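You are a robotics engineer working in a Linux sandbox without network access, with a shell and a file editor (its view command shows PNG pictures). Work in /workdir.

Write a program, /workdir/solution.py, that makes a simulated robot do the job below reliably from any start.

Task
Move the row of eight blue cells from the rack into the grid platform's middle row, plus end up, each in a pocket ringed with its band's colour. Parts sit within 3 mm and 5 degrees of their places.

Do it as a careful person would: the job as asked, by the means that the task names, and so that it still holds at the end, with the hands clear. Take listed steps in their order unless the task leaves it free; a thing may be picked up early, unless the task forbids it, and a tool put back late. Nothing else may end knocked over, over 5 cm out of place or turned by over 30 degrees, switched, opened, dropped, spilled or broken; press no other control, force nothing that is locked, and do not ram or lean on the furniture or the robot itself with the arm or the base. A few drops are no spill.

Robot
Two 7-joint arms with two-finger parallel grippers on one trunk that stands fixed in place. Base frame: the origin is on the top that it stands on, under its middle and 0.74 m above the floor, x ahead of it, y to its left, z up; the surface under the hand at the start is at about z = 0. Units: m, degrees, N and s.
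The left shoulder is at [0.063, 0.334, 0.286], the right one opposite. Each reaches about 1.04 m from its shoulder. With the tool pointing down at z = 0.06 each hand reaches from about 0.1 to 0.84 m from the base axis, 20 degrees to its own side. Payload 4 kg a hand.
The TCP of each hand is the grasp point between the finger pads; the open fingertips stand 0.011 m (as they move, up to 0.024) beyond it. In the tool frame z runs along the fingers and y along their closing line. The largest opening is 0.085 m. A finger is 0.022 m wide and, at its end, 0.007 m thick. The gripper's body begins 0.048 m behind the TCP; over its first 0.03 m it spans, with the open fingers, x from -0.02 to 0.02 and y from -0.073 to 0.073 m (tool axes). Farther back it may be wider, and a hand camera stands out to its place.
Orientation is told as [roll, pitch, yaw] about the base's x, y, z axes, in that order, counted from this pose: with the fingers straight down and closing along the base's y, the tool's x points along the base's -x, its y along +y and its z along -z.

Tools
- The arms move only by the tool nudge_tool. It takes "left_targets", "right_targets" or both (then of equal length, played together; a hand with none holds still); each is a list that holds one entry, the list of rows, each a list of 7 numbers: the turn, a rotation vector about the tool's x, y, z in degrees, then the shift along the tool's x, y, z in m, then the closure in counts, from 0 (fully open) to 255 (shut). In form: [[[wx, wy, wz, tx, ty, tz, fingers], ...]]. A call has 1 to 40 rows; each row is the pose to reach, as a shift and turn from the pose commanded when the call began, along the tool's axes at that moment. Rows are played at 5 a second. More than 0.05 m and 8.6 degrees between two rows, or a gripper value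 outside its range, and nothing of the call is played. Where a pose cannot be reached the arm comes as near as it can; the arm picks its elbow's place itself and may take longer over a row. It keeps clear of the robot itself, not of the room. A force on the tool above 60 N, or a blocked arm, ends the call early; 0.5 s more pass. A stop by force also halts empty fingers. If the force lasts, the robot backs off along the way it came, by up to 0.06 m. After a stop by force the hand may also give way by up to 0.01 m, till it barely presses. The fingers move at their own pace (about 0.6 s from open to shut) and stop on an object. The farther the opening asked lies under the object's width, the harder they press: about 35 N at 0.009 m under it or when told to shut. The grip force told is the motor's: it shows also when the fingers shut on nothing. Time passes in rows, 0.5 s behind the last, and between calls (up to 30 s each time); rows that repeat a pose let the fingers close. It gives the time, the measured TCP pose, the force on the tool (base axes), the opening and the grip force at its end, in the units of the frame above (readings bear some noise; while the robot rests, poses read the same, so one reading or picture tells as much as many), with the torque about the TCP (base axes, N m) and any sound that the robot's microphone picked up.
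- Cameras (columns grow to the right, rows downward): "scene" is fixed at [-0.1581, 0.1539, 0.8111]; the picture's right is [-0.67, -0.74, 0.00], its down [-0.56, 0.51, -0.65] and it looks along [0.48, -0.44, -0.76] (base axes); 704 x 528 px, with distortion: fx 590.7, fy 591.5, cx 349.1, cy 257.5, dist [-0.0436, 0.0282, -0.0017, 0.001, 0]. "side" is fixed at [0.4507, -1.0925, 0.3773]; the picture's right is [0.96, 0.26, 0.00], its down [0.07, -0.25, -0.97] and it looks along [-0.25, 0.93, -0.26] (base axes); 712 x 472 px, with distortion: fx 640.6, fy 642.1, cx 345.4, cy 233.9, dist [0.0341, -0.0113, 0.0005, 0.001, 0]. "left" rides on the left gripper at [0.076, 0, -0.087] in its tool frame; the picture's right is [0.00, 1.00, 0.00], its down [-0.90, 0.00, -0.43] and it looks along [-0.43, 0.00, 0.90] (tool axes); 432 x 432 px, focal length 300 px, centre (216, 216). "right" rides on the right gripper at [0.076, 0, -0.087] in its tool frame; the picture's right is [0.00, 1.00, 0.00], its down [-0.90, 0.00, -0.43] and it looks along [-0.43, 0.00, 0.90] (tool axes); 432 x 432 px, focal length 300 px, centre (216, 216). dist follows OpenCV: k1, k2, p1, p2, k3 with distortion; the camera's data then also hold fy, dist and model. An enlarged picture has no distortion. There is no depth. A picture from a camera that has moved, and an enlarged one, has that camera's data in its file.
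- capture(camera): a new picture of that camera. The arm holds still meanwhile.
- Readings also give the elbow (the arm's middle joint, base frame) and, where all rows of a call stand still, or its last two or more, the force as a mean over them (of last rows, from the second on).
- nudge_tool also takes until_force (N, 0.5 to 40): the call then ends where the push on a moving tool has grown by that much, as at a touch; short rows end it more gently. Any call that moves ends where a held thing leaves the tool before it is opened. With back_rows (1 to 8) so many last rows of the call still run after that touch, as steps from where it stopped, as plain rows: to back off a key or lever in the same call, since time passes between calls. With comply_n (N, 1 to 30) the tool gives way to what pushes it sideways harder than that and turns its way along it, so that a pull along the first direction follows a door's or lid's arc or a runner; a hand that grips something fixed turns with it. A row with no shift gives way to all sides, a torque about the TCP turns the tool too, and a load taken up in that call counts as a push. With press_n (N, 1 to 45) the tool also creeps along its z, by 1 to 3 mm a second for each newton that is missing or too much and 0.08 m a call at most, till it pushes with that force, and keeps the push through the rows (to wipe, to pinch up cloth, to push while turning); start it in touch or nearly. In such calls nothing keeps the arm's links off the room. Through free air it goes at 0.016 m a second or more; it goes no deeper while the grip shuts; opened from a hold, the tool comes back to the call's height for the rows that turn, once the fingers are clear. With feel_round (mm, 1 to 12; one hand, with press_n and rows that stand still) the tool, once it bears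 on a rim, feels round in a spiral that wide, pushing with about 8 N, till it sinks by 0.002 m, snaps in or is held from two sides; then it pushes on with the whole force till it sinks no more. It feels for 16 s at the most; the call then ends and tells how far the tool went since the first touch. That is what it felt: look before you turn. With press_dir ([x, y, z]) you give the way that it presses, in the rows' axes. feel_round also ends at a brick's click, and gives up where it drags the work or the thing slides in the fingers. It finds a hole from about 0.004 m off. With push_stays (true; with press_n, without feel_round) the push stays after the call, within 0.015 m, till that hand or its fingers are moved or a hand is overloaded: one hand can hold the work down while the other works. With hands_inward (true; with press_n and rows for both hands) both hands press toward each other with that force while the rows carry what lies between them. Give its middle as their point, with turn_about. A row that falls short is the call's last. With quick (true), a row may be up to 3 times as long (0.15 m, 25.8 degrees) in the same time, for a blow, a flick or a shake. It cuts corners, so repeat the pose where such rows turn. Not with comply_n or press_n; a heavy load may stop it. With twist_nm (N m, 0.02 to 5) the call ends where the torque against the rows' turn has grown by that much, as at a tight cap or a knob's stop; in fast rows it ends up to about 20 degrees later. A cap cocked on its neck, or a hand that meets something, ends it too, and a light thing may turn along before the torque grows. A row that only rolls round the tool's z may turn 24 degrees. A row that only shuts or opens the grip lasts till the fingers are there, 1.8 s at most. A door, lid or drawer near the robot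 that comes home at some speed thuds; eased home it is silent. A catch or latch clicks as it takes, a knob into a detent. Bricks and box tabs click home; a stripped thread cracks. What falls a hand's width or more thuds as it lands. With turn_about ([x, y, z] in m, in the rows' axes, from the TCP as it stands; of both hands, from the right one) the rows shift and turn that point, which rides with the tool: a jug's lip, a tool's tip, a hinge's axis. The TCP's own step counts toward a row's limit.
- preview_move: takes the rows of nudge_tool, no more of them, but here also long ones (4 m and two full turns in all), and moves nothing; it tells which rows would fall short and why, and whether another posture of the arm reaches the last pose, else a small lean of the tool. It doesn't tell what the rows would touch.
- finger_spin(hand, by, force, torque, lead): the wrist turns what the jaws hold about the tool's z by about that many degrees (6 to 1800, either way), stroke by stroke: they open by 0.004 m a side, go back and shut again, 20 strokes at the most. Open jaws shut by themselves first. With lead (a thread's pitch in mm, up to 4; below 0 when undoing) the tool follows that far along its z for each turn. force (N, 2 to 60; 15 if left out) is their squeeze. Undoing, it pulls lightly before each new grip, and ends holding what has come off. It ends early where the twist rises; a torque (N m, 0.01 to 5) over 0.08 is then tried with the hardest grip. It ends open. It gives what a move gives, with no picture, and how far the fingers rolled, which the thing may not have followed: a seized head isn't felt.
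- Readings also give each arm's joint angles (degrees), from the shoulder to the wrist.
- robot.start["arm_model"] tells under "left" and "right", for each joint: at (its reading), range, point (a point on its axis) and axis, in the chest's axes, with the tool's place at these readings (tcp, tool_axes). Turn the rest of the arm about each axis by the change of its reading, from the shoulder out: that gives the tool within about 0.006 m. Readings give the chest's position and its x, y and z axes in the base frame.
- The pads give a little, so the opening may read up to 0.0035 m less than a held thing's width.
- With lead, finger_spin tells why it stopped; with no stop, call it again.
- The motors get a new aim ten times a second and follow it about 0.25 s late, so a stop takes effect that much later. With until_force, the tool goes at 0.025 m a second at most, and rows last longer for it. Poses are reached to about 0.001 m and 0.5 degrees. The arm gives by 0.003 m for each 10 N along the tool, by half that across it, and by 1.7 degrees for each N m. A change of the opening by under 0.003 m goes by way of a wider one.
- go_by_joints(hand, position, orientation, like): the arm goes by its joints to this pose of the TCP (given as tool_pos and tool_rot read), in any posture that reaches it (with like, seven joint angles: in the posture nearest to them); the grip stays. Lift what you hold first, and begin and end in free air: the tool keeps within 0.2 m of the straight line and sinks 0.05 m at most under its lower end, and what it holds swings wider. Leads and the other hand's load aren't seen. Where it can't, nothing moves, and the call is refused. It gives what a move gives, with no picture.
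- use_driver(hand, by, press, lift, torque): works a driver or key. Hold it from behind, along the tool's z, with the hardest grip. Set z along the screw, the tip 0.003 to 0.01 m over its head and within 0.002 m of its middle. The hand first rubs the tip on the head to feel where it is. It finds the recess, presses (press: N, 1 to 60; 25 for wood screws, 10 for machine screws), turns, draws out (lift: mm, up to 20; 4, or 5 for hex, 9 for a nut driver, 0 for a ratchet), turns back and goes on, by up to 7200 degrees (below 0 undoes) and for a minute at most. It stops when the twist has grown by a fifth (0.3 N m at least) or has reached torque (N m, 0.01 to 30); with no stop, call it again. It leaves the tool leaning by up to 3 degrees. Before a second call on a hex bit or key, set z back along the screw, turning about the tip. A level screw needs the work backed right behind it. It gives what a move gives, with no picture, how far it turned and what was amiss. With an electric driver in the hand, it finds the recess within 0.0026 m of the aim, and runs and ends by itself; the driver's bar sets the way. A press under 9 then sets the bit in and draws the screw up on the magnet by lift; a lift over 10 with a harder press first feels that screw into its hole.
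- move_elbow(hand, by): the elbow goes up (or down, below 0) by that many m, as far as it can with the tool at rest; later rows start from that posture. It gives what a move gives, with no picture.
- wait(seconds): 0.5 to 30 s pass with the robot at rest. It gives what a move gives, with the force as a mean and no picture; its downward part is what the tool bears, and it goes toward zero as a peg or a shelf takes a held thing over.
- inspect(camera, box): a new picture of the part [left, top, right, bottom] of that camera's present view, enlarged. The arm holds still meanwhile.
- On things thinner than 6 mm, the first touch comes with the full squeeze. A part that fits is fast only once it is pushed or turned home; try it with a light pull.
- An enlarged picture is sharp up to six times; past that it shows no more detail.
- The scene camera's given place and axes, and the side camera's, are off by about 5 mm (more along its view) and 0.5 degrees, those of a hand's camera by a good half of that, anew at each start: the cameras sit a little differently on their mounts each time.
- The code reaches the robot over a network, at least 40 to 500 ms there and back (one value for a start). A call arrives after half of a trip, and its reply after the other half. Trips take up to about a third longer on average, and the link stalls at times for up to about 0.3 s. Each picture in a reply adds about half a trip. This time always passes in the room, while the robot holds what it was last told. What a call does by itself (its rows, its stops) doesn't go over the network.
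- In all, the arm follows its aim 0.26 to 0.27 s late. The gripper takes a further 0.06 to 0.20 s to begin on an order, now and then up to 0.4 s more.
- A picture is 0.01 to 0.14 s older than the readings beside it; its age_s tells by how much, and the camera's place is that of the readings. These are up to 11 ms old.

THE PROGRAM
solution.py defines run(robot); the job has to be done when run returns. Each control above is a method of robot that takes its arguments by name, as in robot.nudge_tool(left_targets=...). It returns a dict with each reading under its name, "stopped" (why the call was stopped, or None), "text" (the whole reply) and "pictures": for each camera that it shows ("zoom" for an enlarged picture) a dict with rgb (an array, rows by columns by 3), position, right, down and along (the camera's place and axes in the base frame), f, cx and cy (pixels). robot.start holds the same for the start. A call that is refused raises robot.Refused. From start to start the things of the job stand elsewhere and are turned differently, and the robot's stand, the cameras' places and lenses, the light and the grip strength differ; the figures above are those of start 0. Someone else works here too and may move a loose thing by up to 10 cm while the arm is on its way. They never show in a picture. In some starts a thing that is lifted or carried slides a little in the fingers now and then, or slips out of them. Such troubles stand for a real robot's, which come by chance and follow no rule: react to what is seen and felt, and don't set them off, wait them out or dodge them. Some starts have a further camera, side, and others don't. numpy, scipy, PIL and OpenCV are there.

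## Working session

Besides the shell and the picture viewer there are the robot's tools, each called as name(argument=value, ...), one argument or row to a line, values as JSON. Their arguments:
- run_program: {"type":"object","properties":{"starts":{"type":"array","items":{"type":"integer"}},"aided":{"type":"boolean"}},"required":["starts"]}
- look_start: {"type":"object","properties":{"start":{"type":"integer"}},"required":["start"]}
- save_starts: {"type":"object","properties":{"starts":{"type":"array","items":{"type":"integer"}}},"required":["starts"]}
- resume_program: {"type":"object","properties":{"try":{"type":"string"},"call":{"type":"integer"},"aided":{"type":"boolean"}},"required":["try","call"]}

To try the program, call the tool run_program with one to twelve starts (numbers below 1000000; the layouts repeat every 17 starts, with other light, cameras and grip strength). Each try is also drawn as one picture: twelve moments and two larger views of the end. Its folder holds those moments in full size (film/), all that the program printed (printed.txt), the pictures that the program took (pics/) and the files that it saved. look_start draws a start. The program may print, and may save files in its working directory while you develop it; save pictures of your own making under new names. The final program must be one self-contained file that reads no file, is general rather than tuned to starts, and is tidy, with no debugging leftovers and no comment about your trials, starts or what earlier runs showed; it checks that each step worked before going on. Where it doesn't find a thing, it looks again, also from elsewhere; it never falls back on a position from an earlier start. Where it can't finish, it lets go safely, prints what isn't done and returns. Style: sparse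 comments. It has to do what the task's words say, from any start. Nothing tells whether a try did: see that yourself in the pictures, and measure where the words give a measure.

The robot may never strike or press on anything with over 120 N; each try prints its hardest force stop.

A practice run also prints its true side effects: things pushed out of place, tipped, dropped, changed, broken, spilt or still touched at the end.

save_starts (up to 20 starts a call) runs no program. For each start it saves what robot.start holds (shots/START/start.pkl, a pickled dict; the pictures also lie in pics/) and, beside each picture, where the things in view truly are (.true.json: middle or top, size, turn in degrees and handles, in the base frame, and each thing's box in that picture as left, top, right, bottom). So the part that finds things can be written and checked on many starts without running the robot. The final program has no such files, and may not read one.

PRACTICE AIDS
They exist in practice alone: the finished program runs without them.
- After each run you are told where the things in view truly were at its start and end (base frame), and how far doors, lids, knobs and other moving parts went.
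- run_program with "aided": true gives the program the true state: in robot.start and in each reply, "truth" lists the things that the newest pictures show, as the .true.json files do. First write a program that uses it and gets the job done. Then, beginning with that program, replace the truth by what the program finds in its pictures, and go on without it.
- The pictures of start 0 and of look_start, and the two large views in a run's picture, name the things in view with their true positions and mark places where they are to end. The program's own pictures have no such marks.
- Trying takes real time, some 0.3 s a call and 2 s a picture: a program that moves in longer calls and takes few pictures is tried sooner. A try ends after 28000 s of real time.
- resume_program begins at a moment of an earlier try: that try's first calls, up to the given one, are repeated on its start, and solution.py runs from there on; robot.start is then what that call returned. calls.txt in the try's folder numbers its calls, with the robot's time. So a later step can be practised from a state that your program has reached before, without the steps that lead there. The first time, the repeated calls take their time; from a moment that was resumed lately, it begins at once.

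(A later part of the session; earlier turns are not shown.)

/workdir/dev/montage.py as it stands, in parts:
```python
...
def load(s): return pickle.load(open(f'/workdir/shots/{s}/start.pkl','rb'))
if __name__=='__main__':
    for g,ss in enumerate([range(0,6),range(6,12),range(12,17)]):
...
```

View /workdir/view/m0.png

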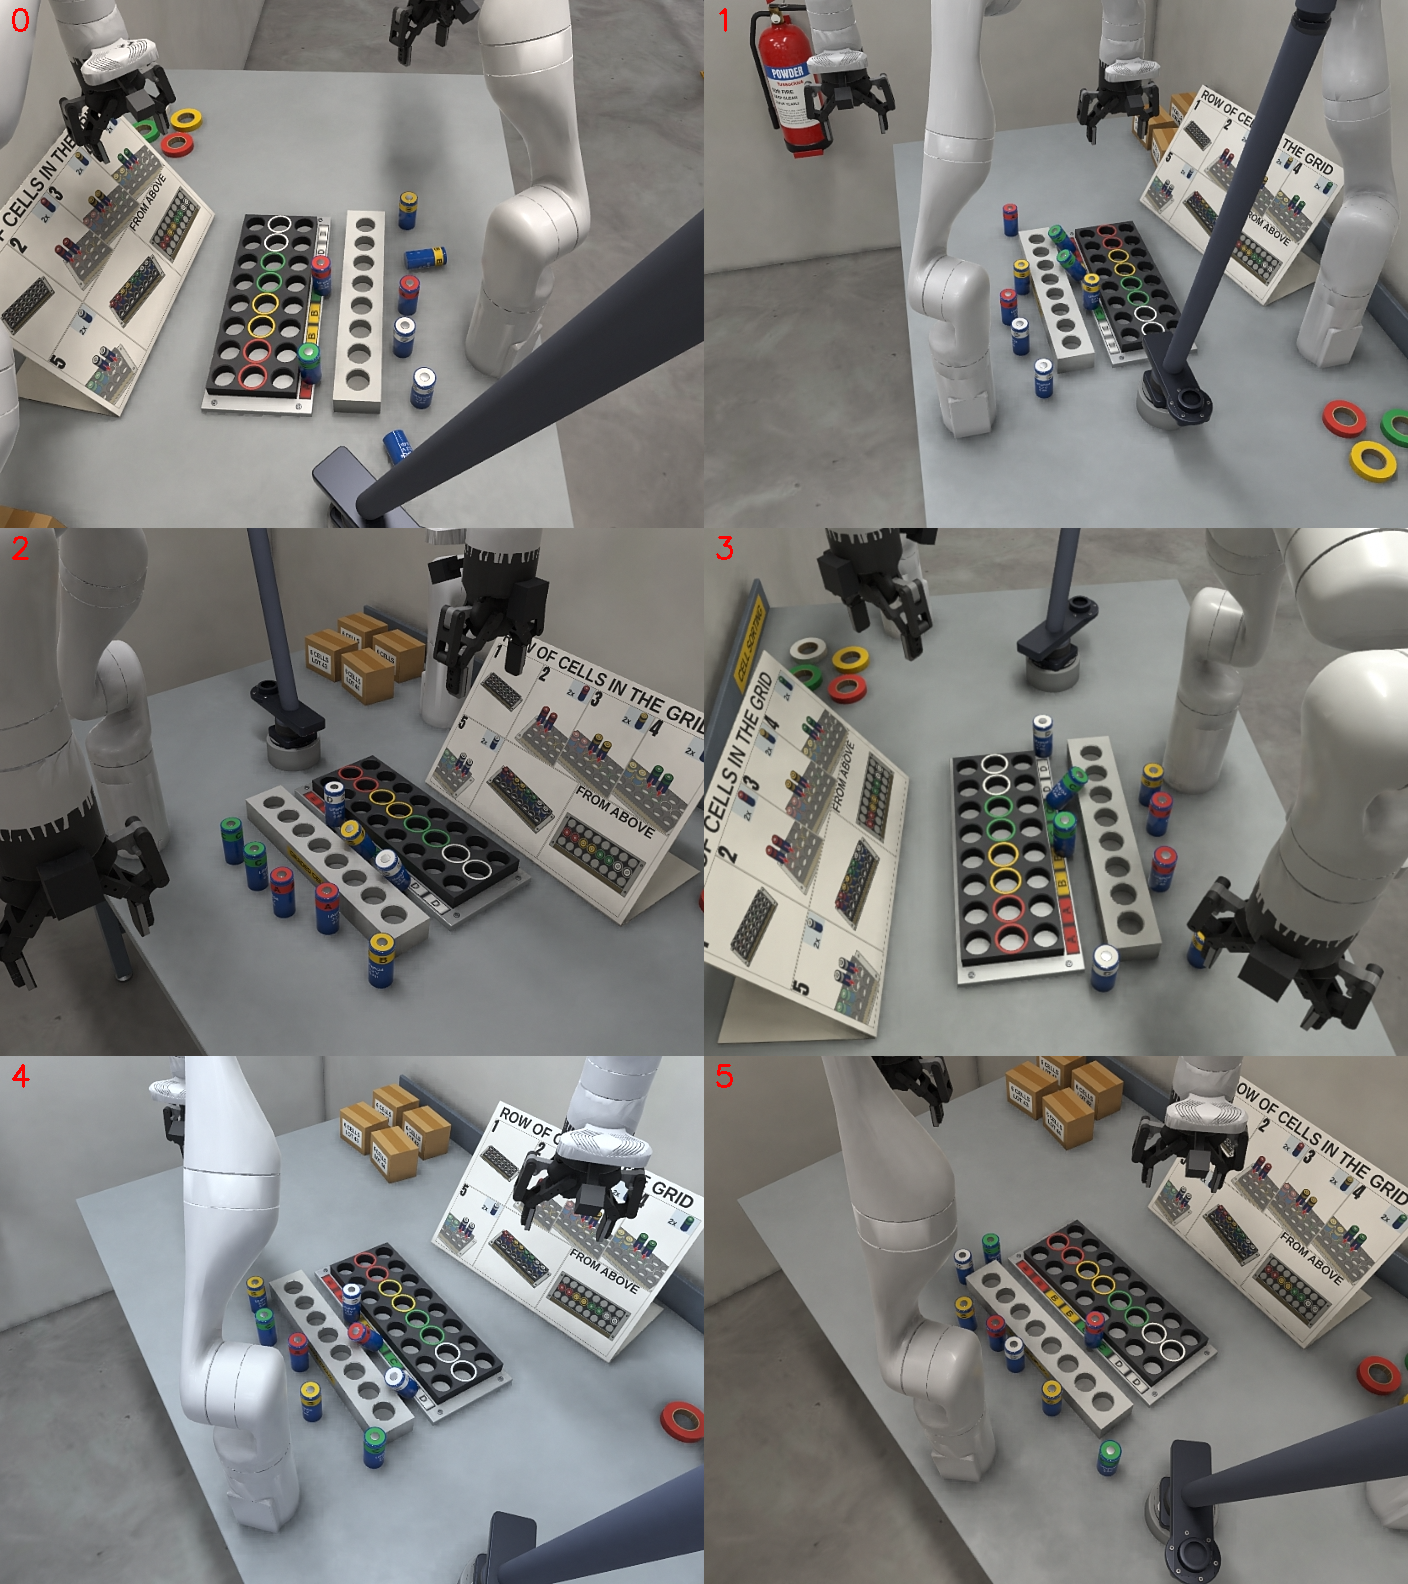

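View /workdir/view/m1.png

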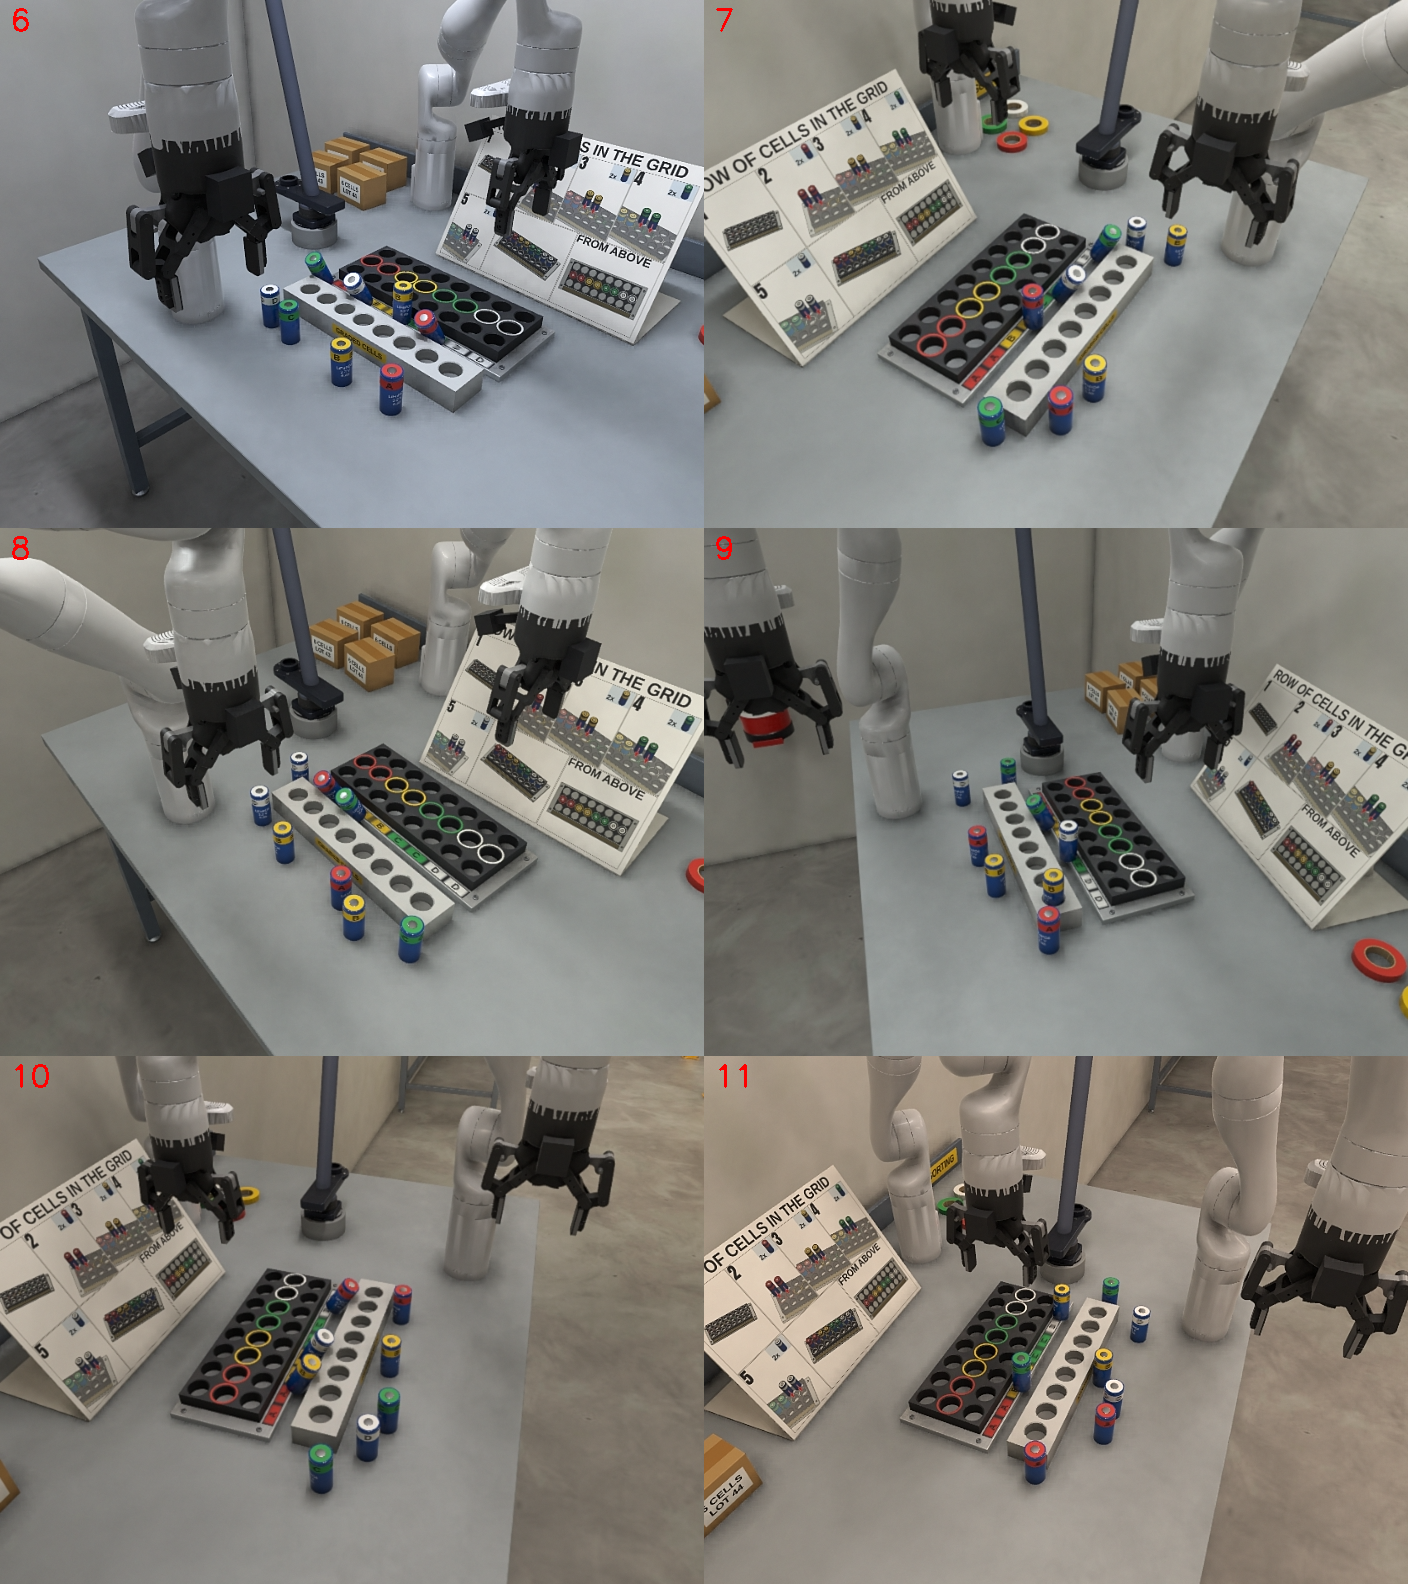

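View /workdir/view/m2.png

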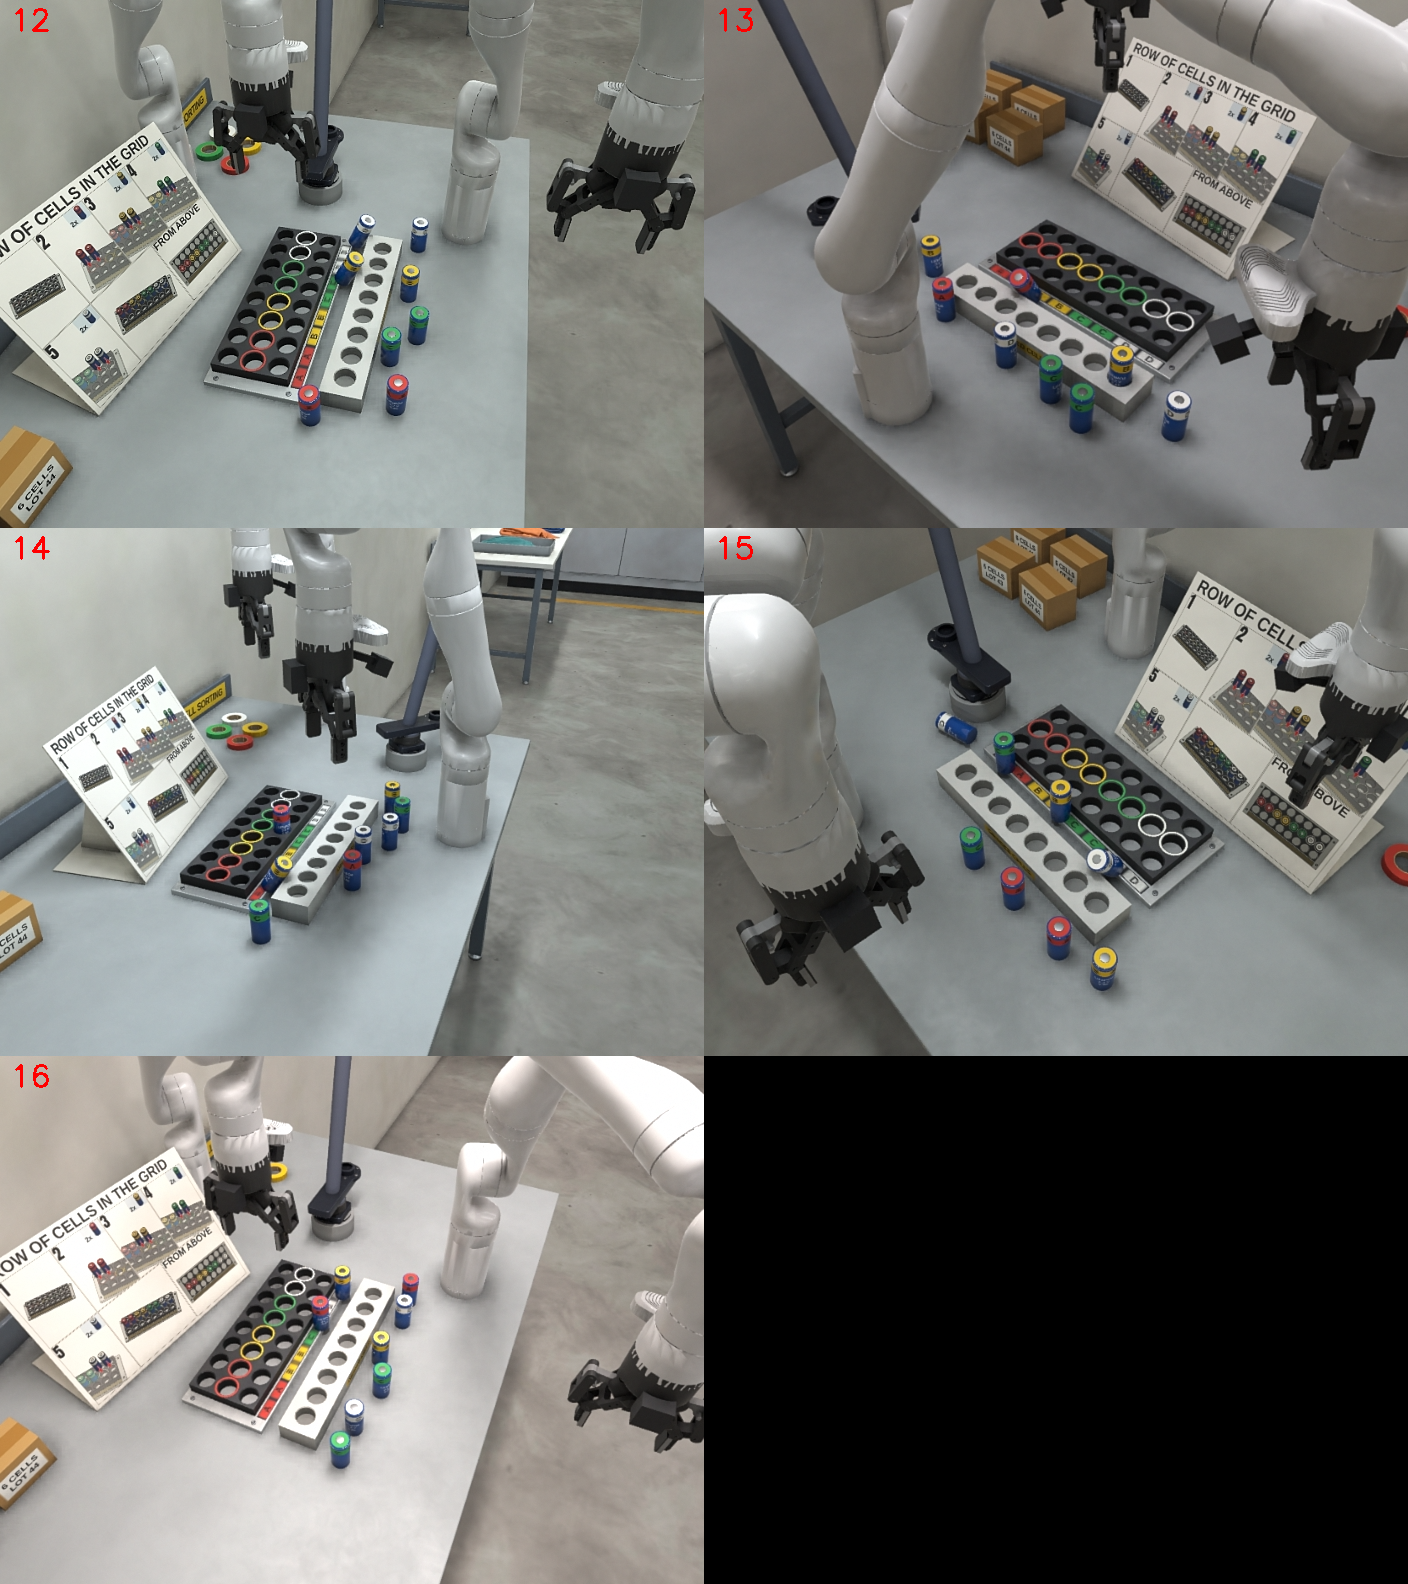

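look_start(
  start=2,
)

```text
time: 0.0
left_tool_pos: [0.4596, -0.0145, 0.3574]
left_tool_rot: [0.2, 0.1, 0.0]
left_ft_force: [-0.2, 0.1, -0.2]
left_torque: [-0.01, 0.01, 0.0]
left_gripper_width: 0.0851
left_gripper_force: 0.0
left_joint angles: [21.3, 36.4, -44.2, 54.7, 24.6, 97.0, 123.8]
left_elbow: [0.2889, 0.2477, 0.6288]
right_tool_pos: [0.5167, -0.5105, 0.2915]
right_tool_rot: [0.0, 0.0, 0.0]
right_ft_force: [0.3, -0.9, -0.2]
right_torque: [0.03, 0.04, -0.02]
right_gripper_width: 0.0848
right_gripper_force: 0.0
right_joint angles: [6.1, 30.2, 47.3, 77.0, -21.9, 82.0, -139.8]
right_elbow: [0.2759, -0.3144, 0.6501]
chest position: [-0.0001, 0.0002, 0.2858]
chest axes: [[1.0, -0.0002, 0.0], [0.0002, 1.0, 0.0], [0.0, 0.0, 1.0]]
pictures: runs/002_start2/pics/000_scene.png, runs/002_start2/pics/000_right.png, runs/002_start2/pics/000_left.png, runs/002_start2/pics/000_side.png
```

View /workdir/runs/002_start2/pics/000_scene.png

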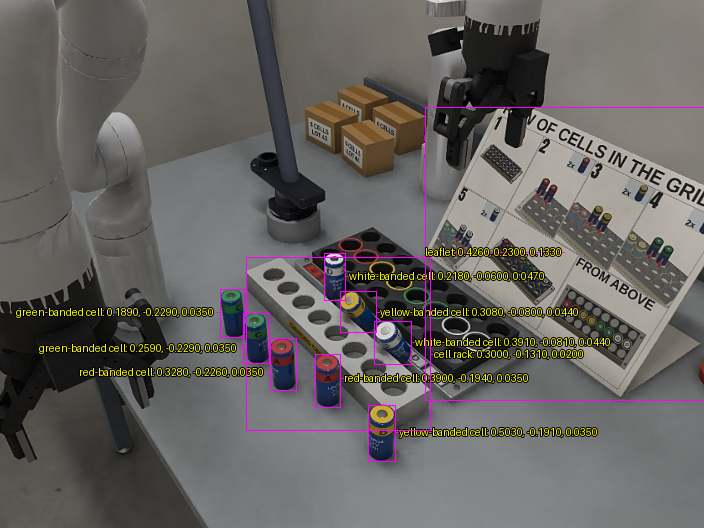

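```bash
cd /workdir; ls -R runs | head; cat shots/2/pics/000_right.true.json; echo; cat shots/2/pics/000_left.true.json
```

```text
runs:
002_start2

runs/002_start2:
pics

runs/002_start2/pics:
000_left.json
000_left.png
000_right.json
{"time_s": 0.0, "things": [{"name": "green-banded cell", "centre": [0.189, -0.229, 0.035], "size": [0.032, 0.032, 0.07], "yaw": -125.0, "tilt": 0, "foot_top_z": [0.0, 0.071]}, {"name": "red-banded cell", "centre": [0.328, -0.226, 0.035], "size": [0.032, 0.032, 0.07], "yaw": -14.0, "tilt": 0, "foot_top_z": [0.0, 0.071]}, {"name": "white-banded cell", "centre": [0.391, -0.081, 0.044], "size": [0.032, 0.032, 0.07], "yaw": 80.0, "tilt": 26, "foot_top_z": [0.004, 0.083]}, {"name": "yellow-banded cell", "centre": [0.308, -0.08, 0.044], "size": [0.032, 0.032, 0.07], "yaw": -95.0, "tilt": 28, "foot_top_z": [0.005, 0.083]}, {"name": "white-banded cell", "centre": [0.218, -0.06, 0.047], "size": [0.032, 0.032, 0.07], "yaw": 73.0, "tilt": 0, "foot_top_z": [0.012, 0.083]}, {"name": "red-banded cell", "centre": [0.39, -0.194, 0.035], "size": [0.032, 0.032, 0.07], "yaw": 104.0, "tilt": 0, "foot_top_z": [0.0, 0.071]}, {"name": "green-banded cell", "centre": [0.259, -0.229, 0.035], "size": [0.032, 0.032, 0.07], "yaw": 123.0, "tilt": 0, "foot_top_z": [0.0, 0.071]}, {"name": "yellow-banded cell", "centre": [0.503, -0.191, 0.035], "size": [0.032, 0.032, 0.07], "yaw": 13.0, "tilt": 0, "foot_top_z": [0.0, 0.071]}, {"name": "leaflet", "centre": [0.426, 0.23, 0.133], "size": [0.42, 0.193, 0.265], "yaw": -2.0, "tilt": 0, "foot_top_z": [0.0, 0.265]}, {"name": "cell rack", "centre": [0.3, -0.131, 0.02], "size": [0.376, 0.068, 0.04], "yaw": 0.0, "tilt": 0, "foot_top_z": [0.0, 0.04]}]}
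{"time_s": 0.0, "things": [{"name": "green-banded cell", "centre": [0.189, -0.229, 0.035], "size": [0.032, 0.032, 0.07], "yaw": -125.0, "tilt": 0, "foot_top_z": [0.0, 0.071]}, {"name": "red-banded cell", "centre": [0.328, -0.226, 0.035], "size": [0.032, 0.032, 0.07], "yaw": -14.0, "tilt": 0, "foot_top_z": [0.0, 0.071], "box": [0, 0, 56, 40]}, {"name": "white-banded cell", "centre": [0.391, -0.081, 0.044], "size": [0.032, 0.032, 0.07], "yaw": 80.0, "tilt": 26, "foot_top_z": [0.004, 0.083], "box": [129, 66, 184, 97]}, {"name": "yellow-banded cell", "centre": [0.308, -0.08, 0.044], "size": [0.032, 0.032, 0.07], "yaw": -95.0, "tilt": 28, "foot_top_z": [0.005, 0.083], "box": [121, 0, 182, 20]}, {"name": "white-banded cell", "centre": [0.218, -0.06, 0.047], "size": [0.032, 0.032, 0.07], "yaw": 73.0, "tilt": 0, "foot_top_z": [0.012, 0.083]}, {"name": "red-banded cell", "centre": [0.39, -0.194, 0.035], "size": [0.032, 0.032, 0.07], "yaw": 104.0, "tilt": 0, "foot_top_z": [0.0, 0.071], "box": [39, 64, 90, 96]}, {"name": "green-banded cell", "centre": [0.259, -0.229, 0.035], "size": [0.032, 0.032, 0.07], "yaw": 123.0, "tilt": 0, "foot_top_z": [0.0, 0.071]}, {"name": "yellow-banded cell", "centre": [0.503, -0.191, 0.035], "size": [0.032, 0.032, 0.07], "yaw": 13.0, "tilt": 0, "foot_top_z": [0.0, 0.071], "box": [63, 152, 106, 188]}, {"name": "leaflet", "centre": [0.426, 0.23, 0.133], "size": [0.42, 0.193, 0.265], "yaw": -2.0, "tilt": 0, "foot_top_z": [0.0, 0.265], "box": [298, 0, 432, 322]}, {"name": "cell rack", "centre": [0.3, -0.131, 0.02], "size": [0.376, 0.068, 0.04], "yaw": 0.0, "tilt": 0, "foot_top_z": [0.0, 0.04], "box": [77, 0, 157, 159]}]}
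```

```bash
cd /workdir; cat > solution.py <<'E'
import numpy as np, pickle, time
from scipy.spatial.transform import Rotation as Rot
R0=np.diag([-1.,1,-1])
def rot(rpy): return Rot.from_euler('xyz',rpy,degrees=True).as_matrix()@R0
LOG=[]
def call(robot,name,**k):
    t=time.time()
    try:
        r=getattr(robot,name)(**k)
    except robot.Refused as e:
        print(name,'REFUSED',e); return None
    n=list(r.get('pictures',{}))
    print('>>',name,{a:b for a,b in k.items() if 'targets' not in a},'real %.2f'%(time.time()-t),n,r.get('stopped'))
    LOG.append((name,k,r))
    return r
def run(robot):
    s=robot.start
    print([a for a in dir(robot) if not a.startswith('_')])
    r=call(robot,'nudge_tool',left_targets=[[[0,0,0,0,0,-0.03,0],[0,0,0,0,0,-0.06,0]]])
    print(r['text']); print([k for k in r])
    r=call(robot,'go_by_joints',hand='left',position=[0.35,0.40,0.42],orientation=[0,0,0])
    print(r['text'])
    r=call(robot,'preview_move',right_targets=[[[0,0,0,0.2,0.3,0,0],[0,0,0,0.45,0.35,0.2,0],[0,0,0,0.5,0.5,0.2,0]]])
    print(r['text']); print({k:v for k,v in r.items() if k not in('text','pictures')})
    r=call(robot,'capture',camera='scene')
    print(r['text']); print([k for k in r])
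    for p,o in [([0.33,-0.08,0.25],[0,0,0]),([0.33,-0.02,0.16],[0,0,90]),([0.30,-0.08,0.2],[0,0,180]),([0.30,-0.1,0.2],[0,0,-90])]:
        r=call(robot,'go_by_joints',hand='right',position=p,orientation=o)
        if r: print(r['text'])
        r=call(robot,'capture',camera='right')
        r=call(robot,'inspect',camera='right',box=[108,80,324,296])
        print(r['text']); print({k:(v.shape if k=='rgb' else v) for k,v in r['pictures']['zoom'].items()})
    r=call(robot,'capture',camera='scene')
    r=call(robot,'capture',camera='side')
    r=call(robot,'inspect',camera='scene',box=[420,100,704,400])
    r=call(robot,'inspect',camera='scene',box=[220,220,540,470])
    print(r['text']); print({k:(v.shape if k=='rgb' else v) for k,v in r['pictures']['zoom'].items()})
    pickle.dump((s,LOG),open('log.pkl','wb'))
E
```

```text
(no output)
```

run_program(
  starts=[2],
  aided=true,
)

```text
start 2: the program ran to its end; ended at 45 s after 20 calls; force stops 0; side effects: none; picture: runs/003_start2/film.png
truly, at the start (base frame, m): green-banded cell middle [0.189, -0.229, 0.035], turned -125.0 degrees; red-banded cell middle [0.328, -0.226, 0.035], turned -14.0 degrees; white-banded cell middle [0.391, -0.081, 0.044], turned 80.0 degrees; yellow-banded cell middle [0.308, -0.08, 0.044], turned -95.0 degrees; white-banded cell middle [0.218, -0.06, 0.047], turned 73.0 degrees; red-banded cell middle [0.39, -0.194, 0.035], turned 104.0 degrees; green-banded cell middle [0.259, -0.229, 0.035], turned 123.0 degrees; yellow-banded cell middle [0.503, -0.191, 0.035], turned 13.0 degrees; leaflet middle [0.426, 0.23, 0.133], turned -2.0 degrees; cell rack middle [0.3, -0.131, 0.02], turned 0.0 degrees
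truly, at the end (base frame, m): green-banded cell middle [0.189, -0.229, 0.035], turned -125.0 degrees; red-banded cell middle [0.328, -0.226, 0.035], turned -14.0 degrees; white-banded cell middle [0.391, -0.081, 0.044], turned 80.0 degrees; yellow-banded cell middle [0.308, -0.08, 0.044], turned -95.0 degrees; white-banded cell middle [0.218, -0.06, 0.047], turned 73.0 degrees; red-banded cell middle [0.39, -0.194, 0.035], turned 104.0 degrees; green-banded cell middle [0.259, -0.229, 0.035], turned 123.0 degrees; yellow-banded cell middle [0.503, -0.191, 0.035], turned 13.0 degrees; cell rack middle [0.3, -0.131, 0.02], turned 0.0 degrees; leaflet middle [0.426, 0.23, 0.133], turned -2.0 degrees
.0001, 0.0001, 0.2858]
chest axes: [[1.0, 0.0, -0.0001], [0.0, 1.0, 0.0002], [0.0001, -0.0002, 1.0]]
stops so far: 1
>> capture {'camera': 'right'} real 1.31 ['right'] None
>> inspect {'camera': 'right', 'box': [108, 80, 324, 296]} real 1.11 ['zoom'] None
2.00 times; it has an f, cx and cy of its own
{'position': array([ 0.3752, -0.0803,  0.286 ]), 'right': array([-0.0029, -1.    , -0.0023]), 'down': array([-0.9036,  0.0016,  0.4283]), 'along': array([-0.4283,  0.0034, -0.9036]), 'f': 599.5, 'cx': 216.0, 'cy': 272.0, 'age_s': 0.08, 'rgb': (432, 432, 3)}
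>> go_by_joints {'hand': 'right', 'position': [0.3, -0.1, 0.2], 'orientation': [0, 0, -90]} real 3.03 [] None
time: 43.3
left_tool_pos: [0.3357, 0.2826, 0.56]
left_tool_rot: [8.5, -21.8, 2.3]
left_ft_force: [-0.5, 0.7, -0.4]
left_torque: [0.02, 0.01, -0.01]
left_gripper_width: 0.0851
left_gripper_force: 0.1
left_joint angles: [78.4, -15.7, 27.6, 74.9, 31.8, 109.6, 138.2]
left_elbow: [0.0451, 0.4398, 0.6925]
right_tool_pos: [0.3005, -0.1003, 0.1997]
right_tool_rot: [0.0, 0.1, -90.0]
right_ft_force: [-0.8, 0.5, 0.4]
right_torque: [-0.01, -0.04, 0.01]
right_gripper_width: 0.0848
right_gripper_force: 0.0
right_joint angles: [-9.4, 27.9, -72.9, 114.4, 30.9, 60.5, 12.3]
right_elbow: [0.2495, -0.3708, 0.6612]
the left upper arm leant on something, up to 14 N
chest position: [-0.0001, 0.0001, 0.2858]
chest axes: [[1.0, 0.0, -0.0001], [0.0, 1.0, 0.0002], [0.0001, -0.0002, 1.0]]
stops so far: 1
>> capture {'camera': 'right'} real 1.77 ['right'] None
>> inspect {'camera': 'right', 'box': [108, 80, 324, 296]} real 0.97 ['zoom'] None
2.00 times; it has an f, cx and cy of its own
{'position': array([ 0.2992, -0.0237,  0.2861]), 'right': array([ 1.e+00, -2.e-04,  5.e-04]), 'down': array([-4.000e-04, -9.038e-01,  4.281e-01]), 'along': array([ 4.000e-04, -4.281e-01, -9.038e-01]), 'f': 599.5, 'cx': 216.0, 'cy': 272.0, 'age_s': 0.096, 'rgb': (432, 432, 3)}
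>> capture {'camera': 'scene'} real 1.91 ['scene'] None
>> capture {'camera': 'side'} real 1.85 ['side'] None
>> inspect {'camera': 'scene', 'box': [420, 100, 704, 400]} real 1.92 ['zoom'] None
>> inspect {'camera': 'scene', 'box': [220, 220, 540, 470]} real 1.94 ['zoom'] None
2.09 times; it has an f, cx and cy of its own
{'position': array([ 0.9349, -0.5574,  0.6981]), 'right': array([0.5942, 0.8043, 0.    ]), 'down': array([ 0.4699, -0.3471, -0.8116]), 'along': array([-0.6528,  0.4822, -0.5842]), 'f': 1419.6, 'cx': 287.1, 'cy': 78.1, 'age_s': 0.083, 'rgb': (525, 704, 3)}
```

```bash
cd /workdir; ls -R runs/003_start2 | head -80; cat runs/003_start2/calls.txt; head -c 7000 runs/003_start2/printed.txt
```

```text
runs/003_start2:
calls.txt
film
film.png
log.pkl
pics
printed.txt
solution.py

runs/003_start2/film:
00_0s.png
01_5s.png
02_5s.png
03_5s.png
04_20s.png
05_20s.png
06_34s.png
07_34s.png
08_43s.png
09_44s.png
10_44s.png
11_45s.png

runs/003_start2/pics:
000_left.json
000_left.png
000_right.json
000_right.png
000_scene.json
000_scene.png
000_side.json
000_side.png
005_scene.json
005_scene.png
008_right.json
008_right.png
009_zoom.json
009_zoom.png
012_right.json
012_right.png
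013_zoom.json
013_zoom.png
015_right.json
015_right.png
016_zoom.json
016_zoom.png
019_right.json
019_right.png
020_zoom.json
020_zoom.png
021_scene.json
021_scene.png
022_side.json
022_side.png
023_zoom.json
023_zoom.png
024_zoom.json
024_zoom.png
1 1.1 s nudge_tool
2 5.0 s go_by_joints
3 5.2 s preview_move
4 5.4 s capture
5 20.1 s go_by_joints
6 20.3 s capture
7 20.5 s inspect
8 34.0 s go_by_joints
9 34.2 s capture
10 34.4 s inspect
11 38.6 s go_by_joints
12 38.8 s capture
13 39.0 s inspect
14 43.3 s go_by_joints
15 43.5 s capture
16 43.8 s inspect
17 44.1 s capture
18 44.5 s capture
19 44.8 s inspect
20 45.1 s inspect
['Refused', 'start']
>> nudge_tool {} real 1.01 [] None
time: 1.1
left_tool_pos: [0.4605, -0.0144, 0.4161]
left_tool_rot: [0.1, 0.1, 0.0]
left_ft_force: [0.0, -0.2, 0.7]
left_torque: [-0.02, 0.04, 0.05]
left_gripper_width: 0.0851
left_gripper_force: 0.0
left_joint angles: [25.6, 37.2, -43.1, 40.6, 25.8, 108.6, 126.4]
left_elbow: [0.2927, 0.226, 0.6247]
right_tool_pos: [0.5167, -0.5105, 0.2915]
right_tool_rot: [0.0, 0.0, 0.0]
right_ft_force: [0.0, -0.1, -0.2]
right_torque: [0.04, -0.01, 0.0]
right_gripper_width: 0.0848
right_gripper_force: 0.0
right_joint angles: [6.1, 30.2, 47.3, 77.1, -21.9, 82.0, -139.8]
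right_elbow: [0.2759, -0.3144, 0.6501]
left joints allow a turn about the tool's z of: [50.0, -320.0]
chest position: [-0.0001, 0.0002, 0.2858]
chest axes: [[1.0, 0.0, 0.0], [0.0, 1.0, 0.0], [0.0, 0.0, 1.0]]
['stopped', 'text', 'time', 'left_tool_pos', 'left_tool_rot', 'left_ft_force', 'left_torque', 'left_gripper_width', 'left_gripper_force', 'left_joint angles', 'left_elbow', 'right_tool_pos', 'right_tool_rot', 'right_ft_force', 'right_torque', 'right_gripper_width', 'right_gripper_force', 'right_joint angles', 'right_elbow', "left joints allow a turn about the tool's z of", 'chest position', 'chest axes', 'truth', 'pictures']
>> go_by_joints {'hand': 'left', 'position': [0.35, 0.4, 0.42], 'orientation': [0, 0, 0]} real 3.49 [] stopped (left hand): the arm was blocked (upper arm on something outside); the commanded pose is now the measured one
time: 5.0
left_tool_pos: [0.3354, 0.2817, 0.5601]
left_tool_rot: [8.5, -21.8, 2.2]
left_ft_force: [0.7, 0.2, 0.7]
left_torque: [-0.03, 0.01, 0.02]
left_gripper_width: 0.0851
left_gripper_force: 0.0
left_joint angles: [78.5, -15.7, 27.5, 74.9, 31.8, 109.6, 138.2]
left_elbow: [0.0451, 0.4398, 0.6925]
right_tool_pos: [0.5168, -0.5104, 0.2913]
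right_tool_rot: [0.0, 0.0, 0.0]
right_ft_force: [0.5, -0.4, -0.3]
right_torque: [-0.01, 0.02, 0.0]
right_gripper_width: 0.0848
right_gripper_force: 0.1
right_joint angles: [6.1, 30.2, 47.3, 77.1, -21.9, 82.0, -139.8]
right_elbow: [0.2759, -0.3144, 0.6501]
the left upper arm leant on something, up to 30 N
chest position: [0.0, 0.0002, 0.2858]
chest axes: [[1.0, 0.0, -0.0002], [0.0, 1.0, 0.0003], [0.0002, -0.0003, 1.0]]
stops so far: 1
stopped (left hand): the arm was blocked (upper arm on something outside); the commanded pose is now the measured one
>> preview_move {} real 1.74 [] None
right hand would fall short: row 2, 3 (row 2: joint 4 at its end (1 is at the shoulder); short by 0.103 m and 0.0 degrees; no clear posture reaches the last pose from here; it does with the tool turned by [21.0, 21.0, 0.0] degrees about the base axes)
{'stopped': None, 'right hand would fall short': 'row 2, 3 (row 2: joint 4 at its end (1 is at the shoulder); short by 0.103 m and 0.0 degrees; no clear posture reaches the last pose from here; it does with the tool turned by [21.0, 21.0, 0.0] degrees about the base axes)', 'truth': [{'name': 'green-banded cell', 'centre': [0.189, -0.229, 0.035], 'size': [0.032, 0.032, 0.07], 'yaw': -125.0, 'tilt': 0, 'foot_top_z': [0.0, 0.071]}, {'name': 'red-banded cell', 'centre': [0.328, -0.226, 0.035], 'size': [0.032, 0.032, 0.07], 'yaw': -14.0, 'tilt': 0, 'foot_top_z': [0.0, 0.071]}, {'name': 'white-banded cell', 'centre': [0.391, -0.081, 0.044], 'size': [0.032, 0.032, 0.07], 'yaw': 80.0, 'tilt': 26, 'foot_top_z': [0.004, 0.083]}, {'name': 'yellow-banded cell', 'centre': [0.308, -0.08, 0.044], 'size': [0.032, 0.032, 0.07], 'yaw': -95.0, 'tilt': 28, 'foot_top_z': [0.005, 0.083]}, {'name': 'white-banded cell', 'centre': [0.218, -0.06, 0.047], 'size': [0.032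, 0.032, 0.07], 'yaw': 73.0, 'tilt': 0, 'foot_top_z': [0.012, 0.083]}, {'name': 'red-banded cell', 'centre': [0.39, -0.194, 0.035], 'size': [0.032, 0.032, 0.07], 'yaw': 104.0, 'tilt': 0, 'foot_top_z': [0.0, 0.071]}, {'name': 'green-banded cell', 'centre': [0.259, -0.229, 0.035], 'size': [0.032, 0.032, 0.07], 'yaw': 123.0, 'tilt': 0, 'foot_top_z': [0.0, 0.071]}, {'name': 'yellow-banded cell', 'centre': [0.503, -0.191, 0.035], 'size': [0.032, 0.032, 0.07], 'yaw': 13.0, 'tilt': 0, 'foot_top_z': [0.0, 0.071]}]}
>> capture {'camera': 'scene'} real 1.88 ['scene'] None
taken
['stopped', 'text', 'taken', 'truth', 'pictures']
>> go_by_joints {'hand': 'right', 'position': [0.33, -0.08, 0.25], 'orientation': [0, 0, 0]} real 12.64 [] None
time: 20.1
left_tool_pos: [0.3357, 0.2826, 0.56]
left_tool_rot: [8.5, -21.8, 2.3]
left_ft_force: [0.5, 0.0, 0.0]
left_torque: [0.0, 0.03, -0.04]
left_gripper_width: 0.0851
left_gripper_force: 0.1
left_joint angles: [78.4, -15.7, 27.6, 74.9, 31.8, 109.6, 138.2]
left_elbow: [0.0451, 0.4398, 0.6925]
right_tool_pos: [0.33, -0.0796, 0.25]
right_tool_rot: [-0.1, 0.2, -0.2]
right_ft_force: [-0.2, -0.1, -0.3]
right_torque: [0.03, 0.0, 0.01]
right_gripper_width: 0.0848
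right_gripper_force: 0.1
right_joint angles: [28.1, 12.9, -17.7, 103.6, 4.3, 64.3, 132.5]
right_elbow: [0.1441, -0.2911, 0.6931]
the left upper arm leant on something, up to 14 N
chest position: [-0.0001, 0.0001, 0.2858]
chest axes: [[1.0, 0.0, -0.0001], [0.0, 1.0, 0.0002], [0.0001, -0.0002, 1.0]]
stops so far: 1
>> capture {'camera': 'right'} real 1.66 ['right'] None
>> inspect {'camera': 'right', 'box': [108, 80, 324, 296]} real 1.23 ['zoom'] None
2.00 times; it has an f, cx and cy of its own
{'position': array([ 0.2528, -0.0792,  0.3364]), 'right': array([ 3.8e-03,  1.0e+00, -9.0e-04]), 'down': array([ 0.9042, -0.0031,  0.4271]), 'along': array([ 0.4271, -0.0025, -0.9042]), 'f': 599.5, 'cx': 216.0, 'cy': 272.0, 'age_s': 0.077, 'rgb': (432, 432, 3)}
>> go_by_joints {'hand': 'right', 'position': [0.33, -0.02, 0.16], 'orientation': [0, 0, 90]} real 11.34 [] None
time: 34.0
left_tool_pos: [0.3357, 0.2826, 0.56]
left_tool_rot: [8.5, -21.8, 2.3]
left_ft_force: [0.6, 0.2, 0.4]
left_torque: [0.02, -0.04, -0.01]
left_gripper_width: 0.0851
left_gripper_force: 0.0
left_joint angles: [78.4, -15.7, 27.6, 74.9, 31.8, 109.6, 138.2]
left_elbow: [0.0451, 0.4398, 0.6925]
right_tool_pos: [0.3301, -0.0199, 0.1599]
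right_tool_rot: [0.1, 0.1, 90.0]
right_ft_force: [-0.3, 0.5, -0.2]
right_torque: [-0.02, -0.03, 0.02]
right_gripper_width: 0.0848
right_gripper_force: 0.2
right_joint angles: [79.9, 28.2, 44.2, 107.1, -23.8, 54.5, -114.9]
right_elbow: [0.1053, -0.1335, 0.6551]
the left upper arm leant on something, up to 13 N
chest position: [-0.0001, 0.0001, 0.2858]
chest axes: [[1.0, 0.0, -0.0001], [0.0, 1.0, 0.0002], [0.0001, -0.0002, 1.0]]
stops so far: 1
>> capture {'camera': 'right'} real 1.80 ['right'] None
>> inspect {'camera': 'right', 'box': [108, 80, 324, 296]} real 1.19 ['zoom'] None
2.00 times; it has an f, cx and cy of its own
{'position': array([ 0.329 , -0.0962,  0.2465]), 'right': array([-1.0e+00, -4.0e-04,  1.4e-03]), 'down': array([3.000e-04, 9.028e-01, 4.301e-01]), 'along': array([-0.0014,  0.4301, -0.9028]), 'f': 599.5, 'cx': 216.0, 'cy': 272.0, 'age_s': 0.086, 'rgb': (432, 432, 3)}
>> go_by_joints {'hand': 'right', 'position': [0.3, -0.08, 0.2],
```

View /workdir/runs/003_start2/film.png

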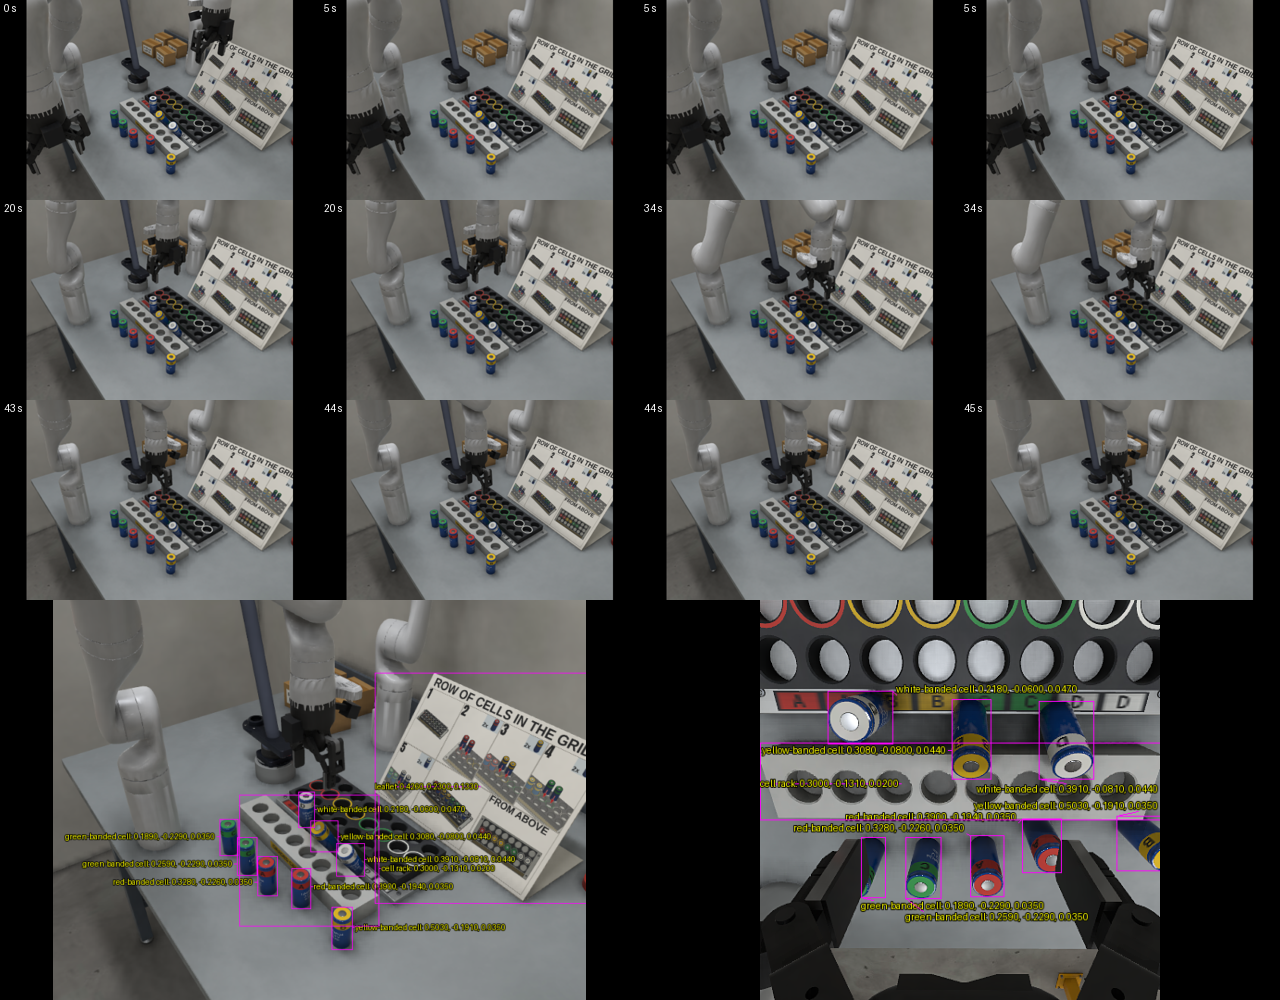

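```bash
cd /workdir; cat > dev/mont.py <<'E'
import sys,cv2,numpy as np
def mont(files,out,cols=3,size=None,label=True):
    ims=[cv2.imread(f) if isinstance(f,str) else f for f in files]
    if size: ims=[cv2.resize(i,(size,int(i.shape[0]*size/i.shape[1])),interpolation=cv2.INTER_AREA if i.shape[1]>size else cv2.INTER_CUBIC) for i in ims]
    H=max(i.shape[0] for i in ims);W=max(i.shape[1] for i in ims)
    rows=(len(ims)+cols-1)//cols
    m=np.zeros((rows*H,cols*W,3),np.uint8)
    for k,i in enumerate(ims):
        i=i.copy()
        if label and isinstance(files[k],str): cv2.putText(i,files[k].split('/')[-1][:-4],(4,14),0,.45,(255,0,255),1)
        m[k//cols*H:k//cols*H+i.shape[0],k%cols*W:k%cols*W+i.shape[1]]=i
    cv2.imwrite(out,m)
if __name__=='__main__':
    mont(sys.argv[4:],sys.argv[1],int(sys.argv[2]),int(sys.argv[3]) or None)
E
P=runs/003_start2/pics; python3 dev/mont.py view/a.png 4 0 $P/008_right.png $P/012_right.png $P/015_right.png $P/019_right.png $P/009_zoom.png $P/013_zoom.png $P/016_zoom.png $P/020_zoom.png;  python3 dev/mont.py view/b.png 2 0 $P/021_scene.png $P/022_side.png $P/023_zoom.png $P/024_zoom.png
```

```text
(no output)
```

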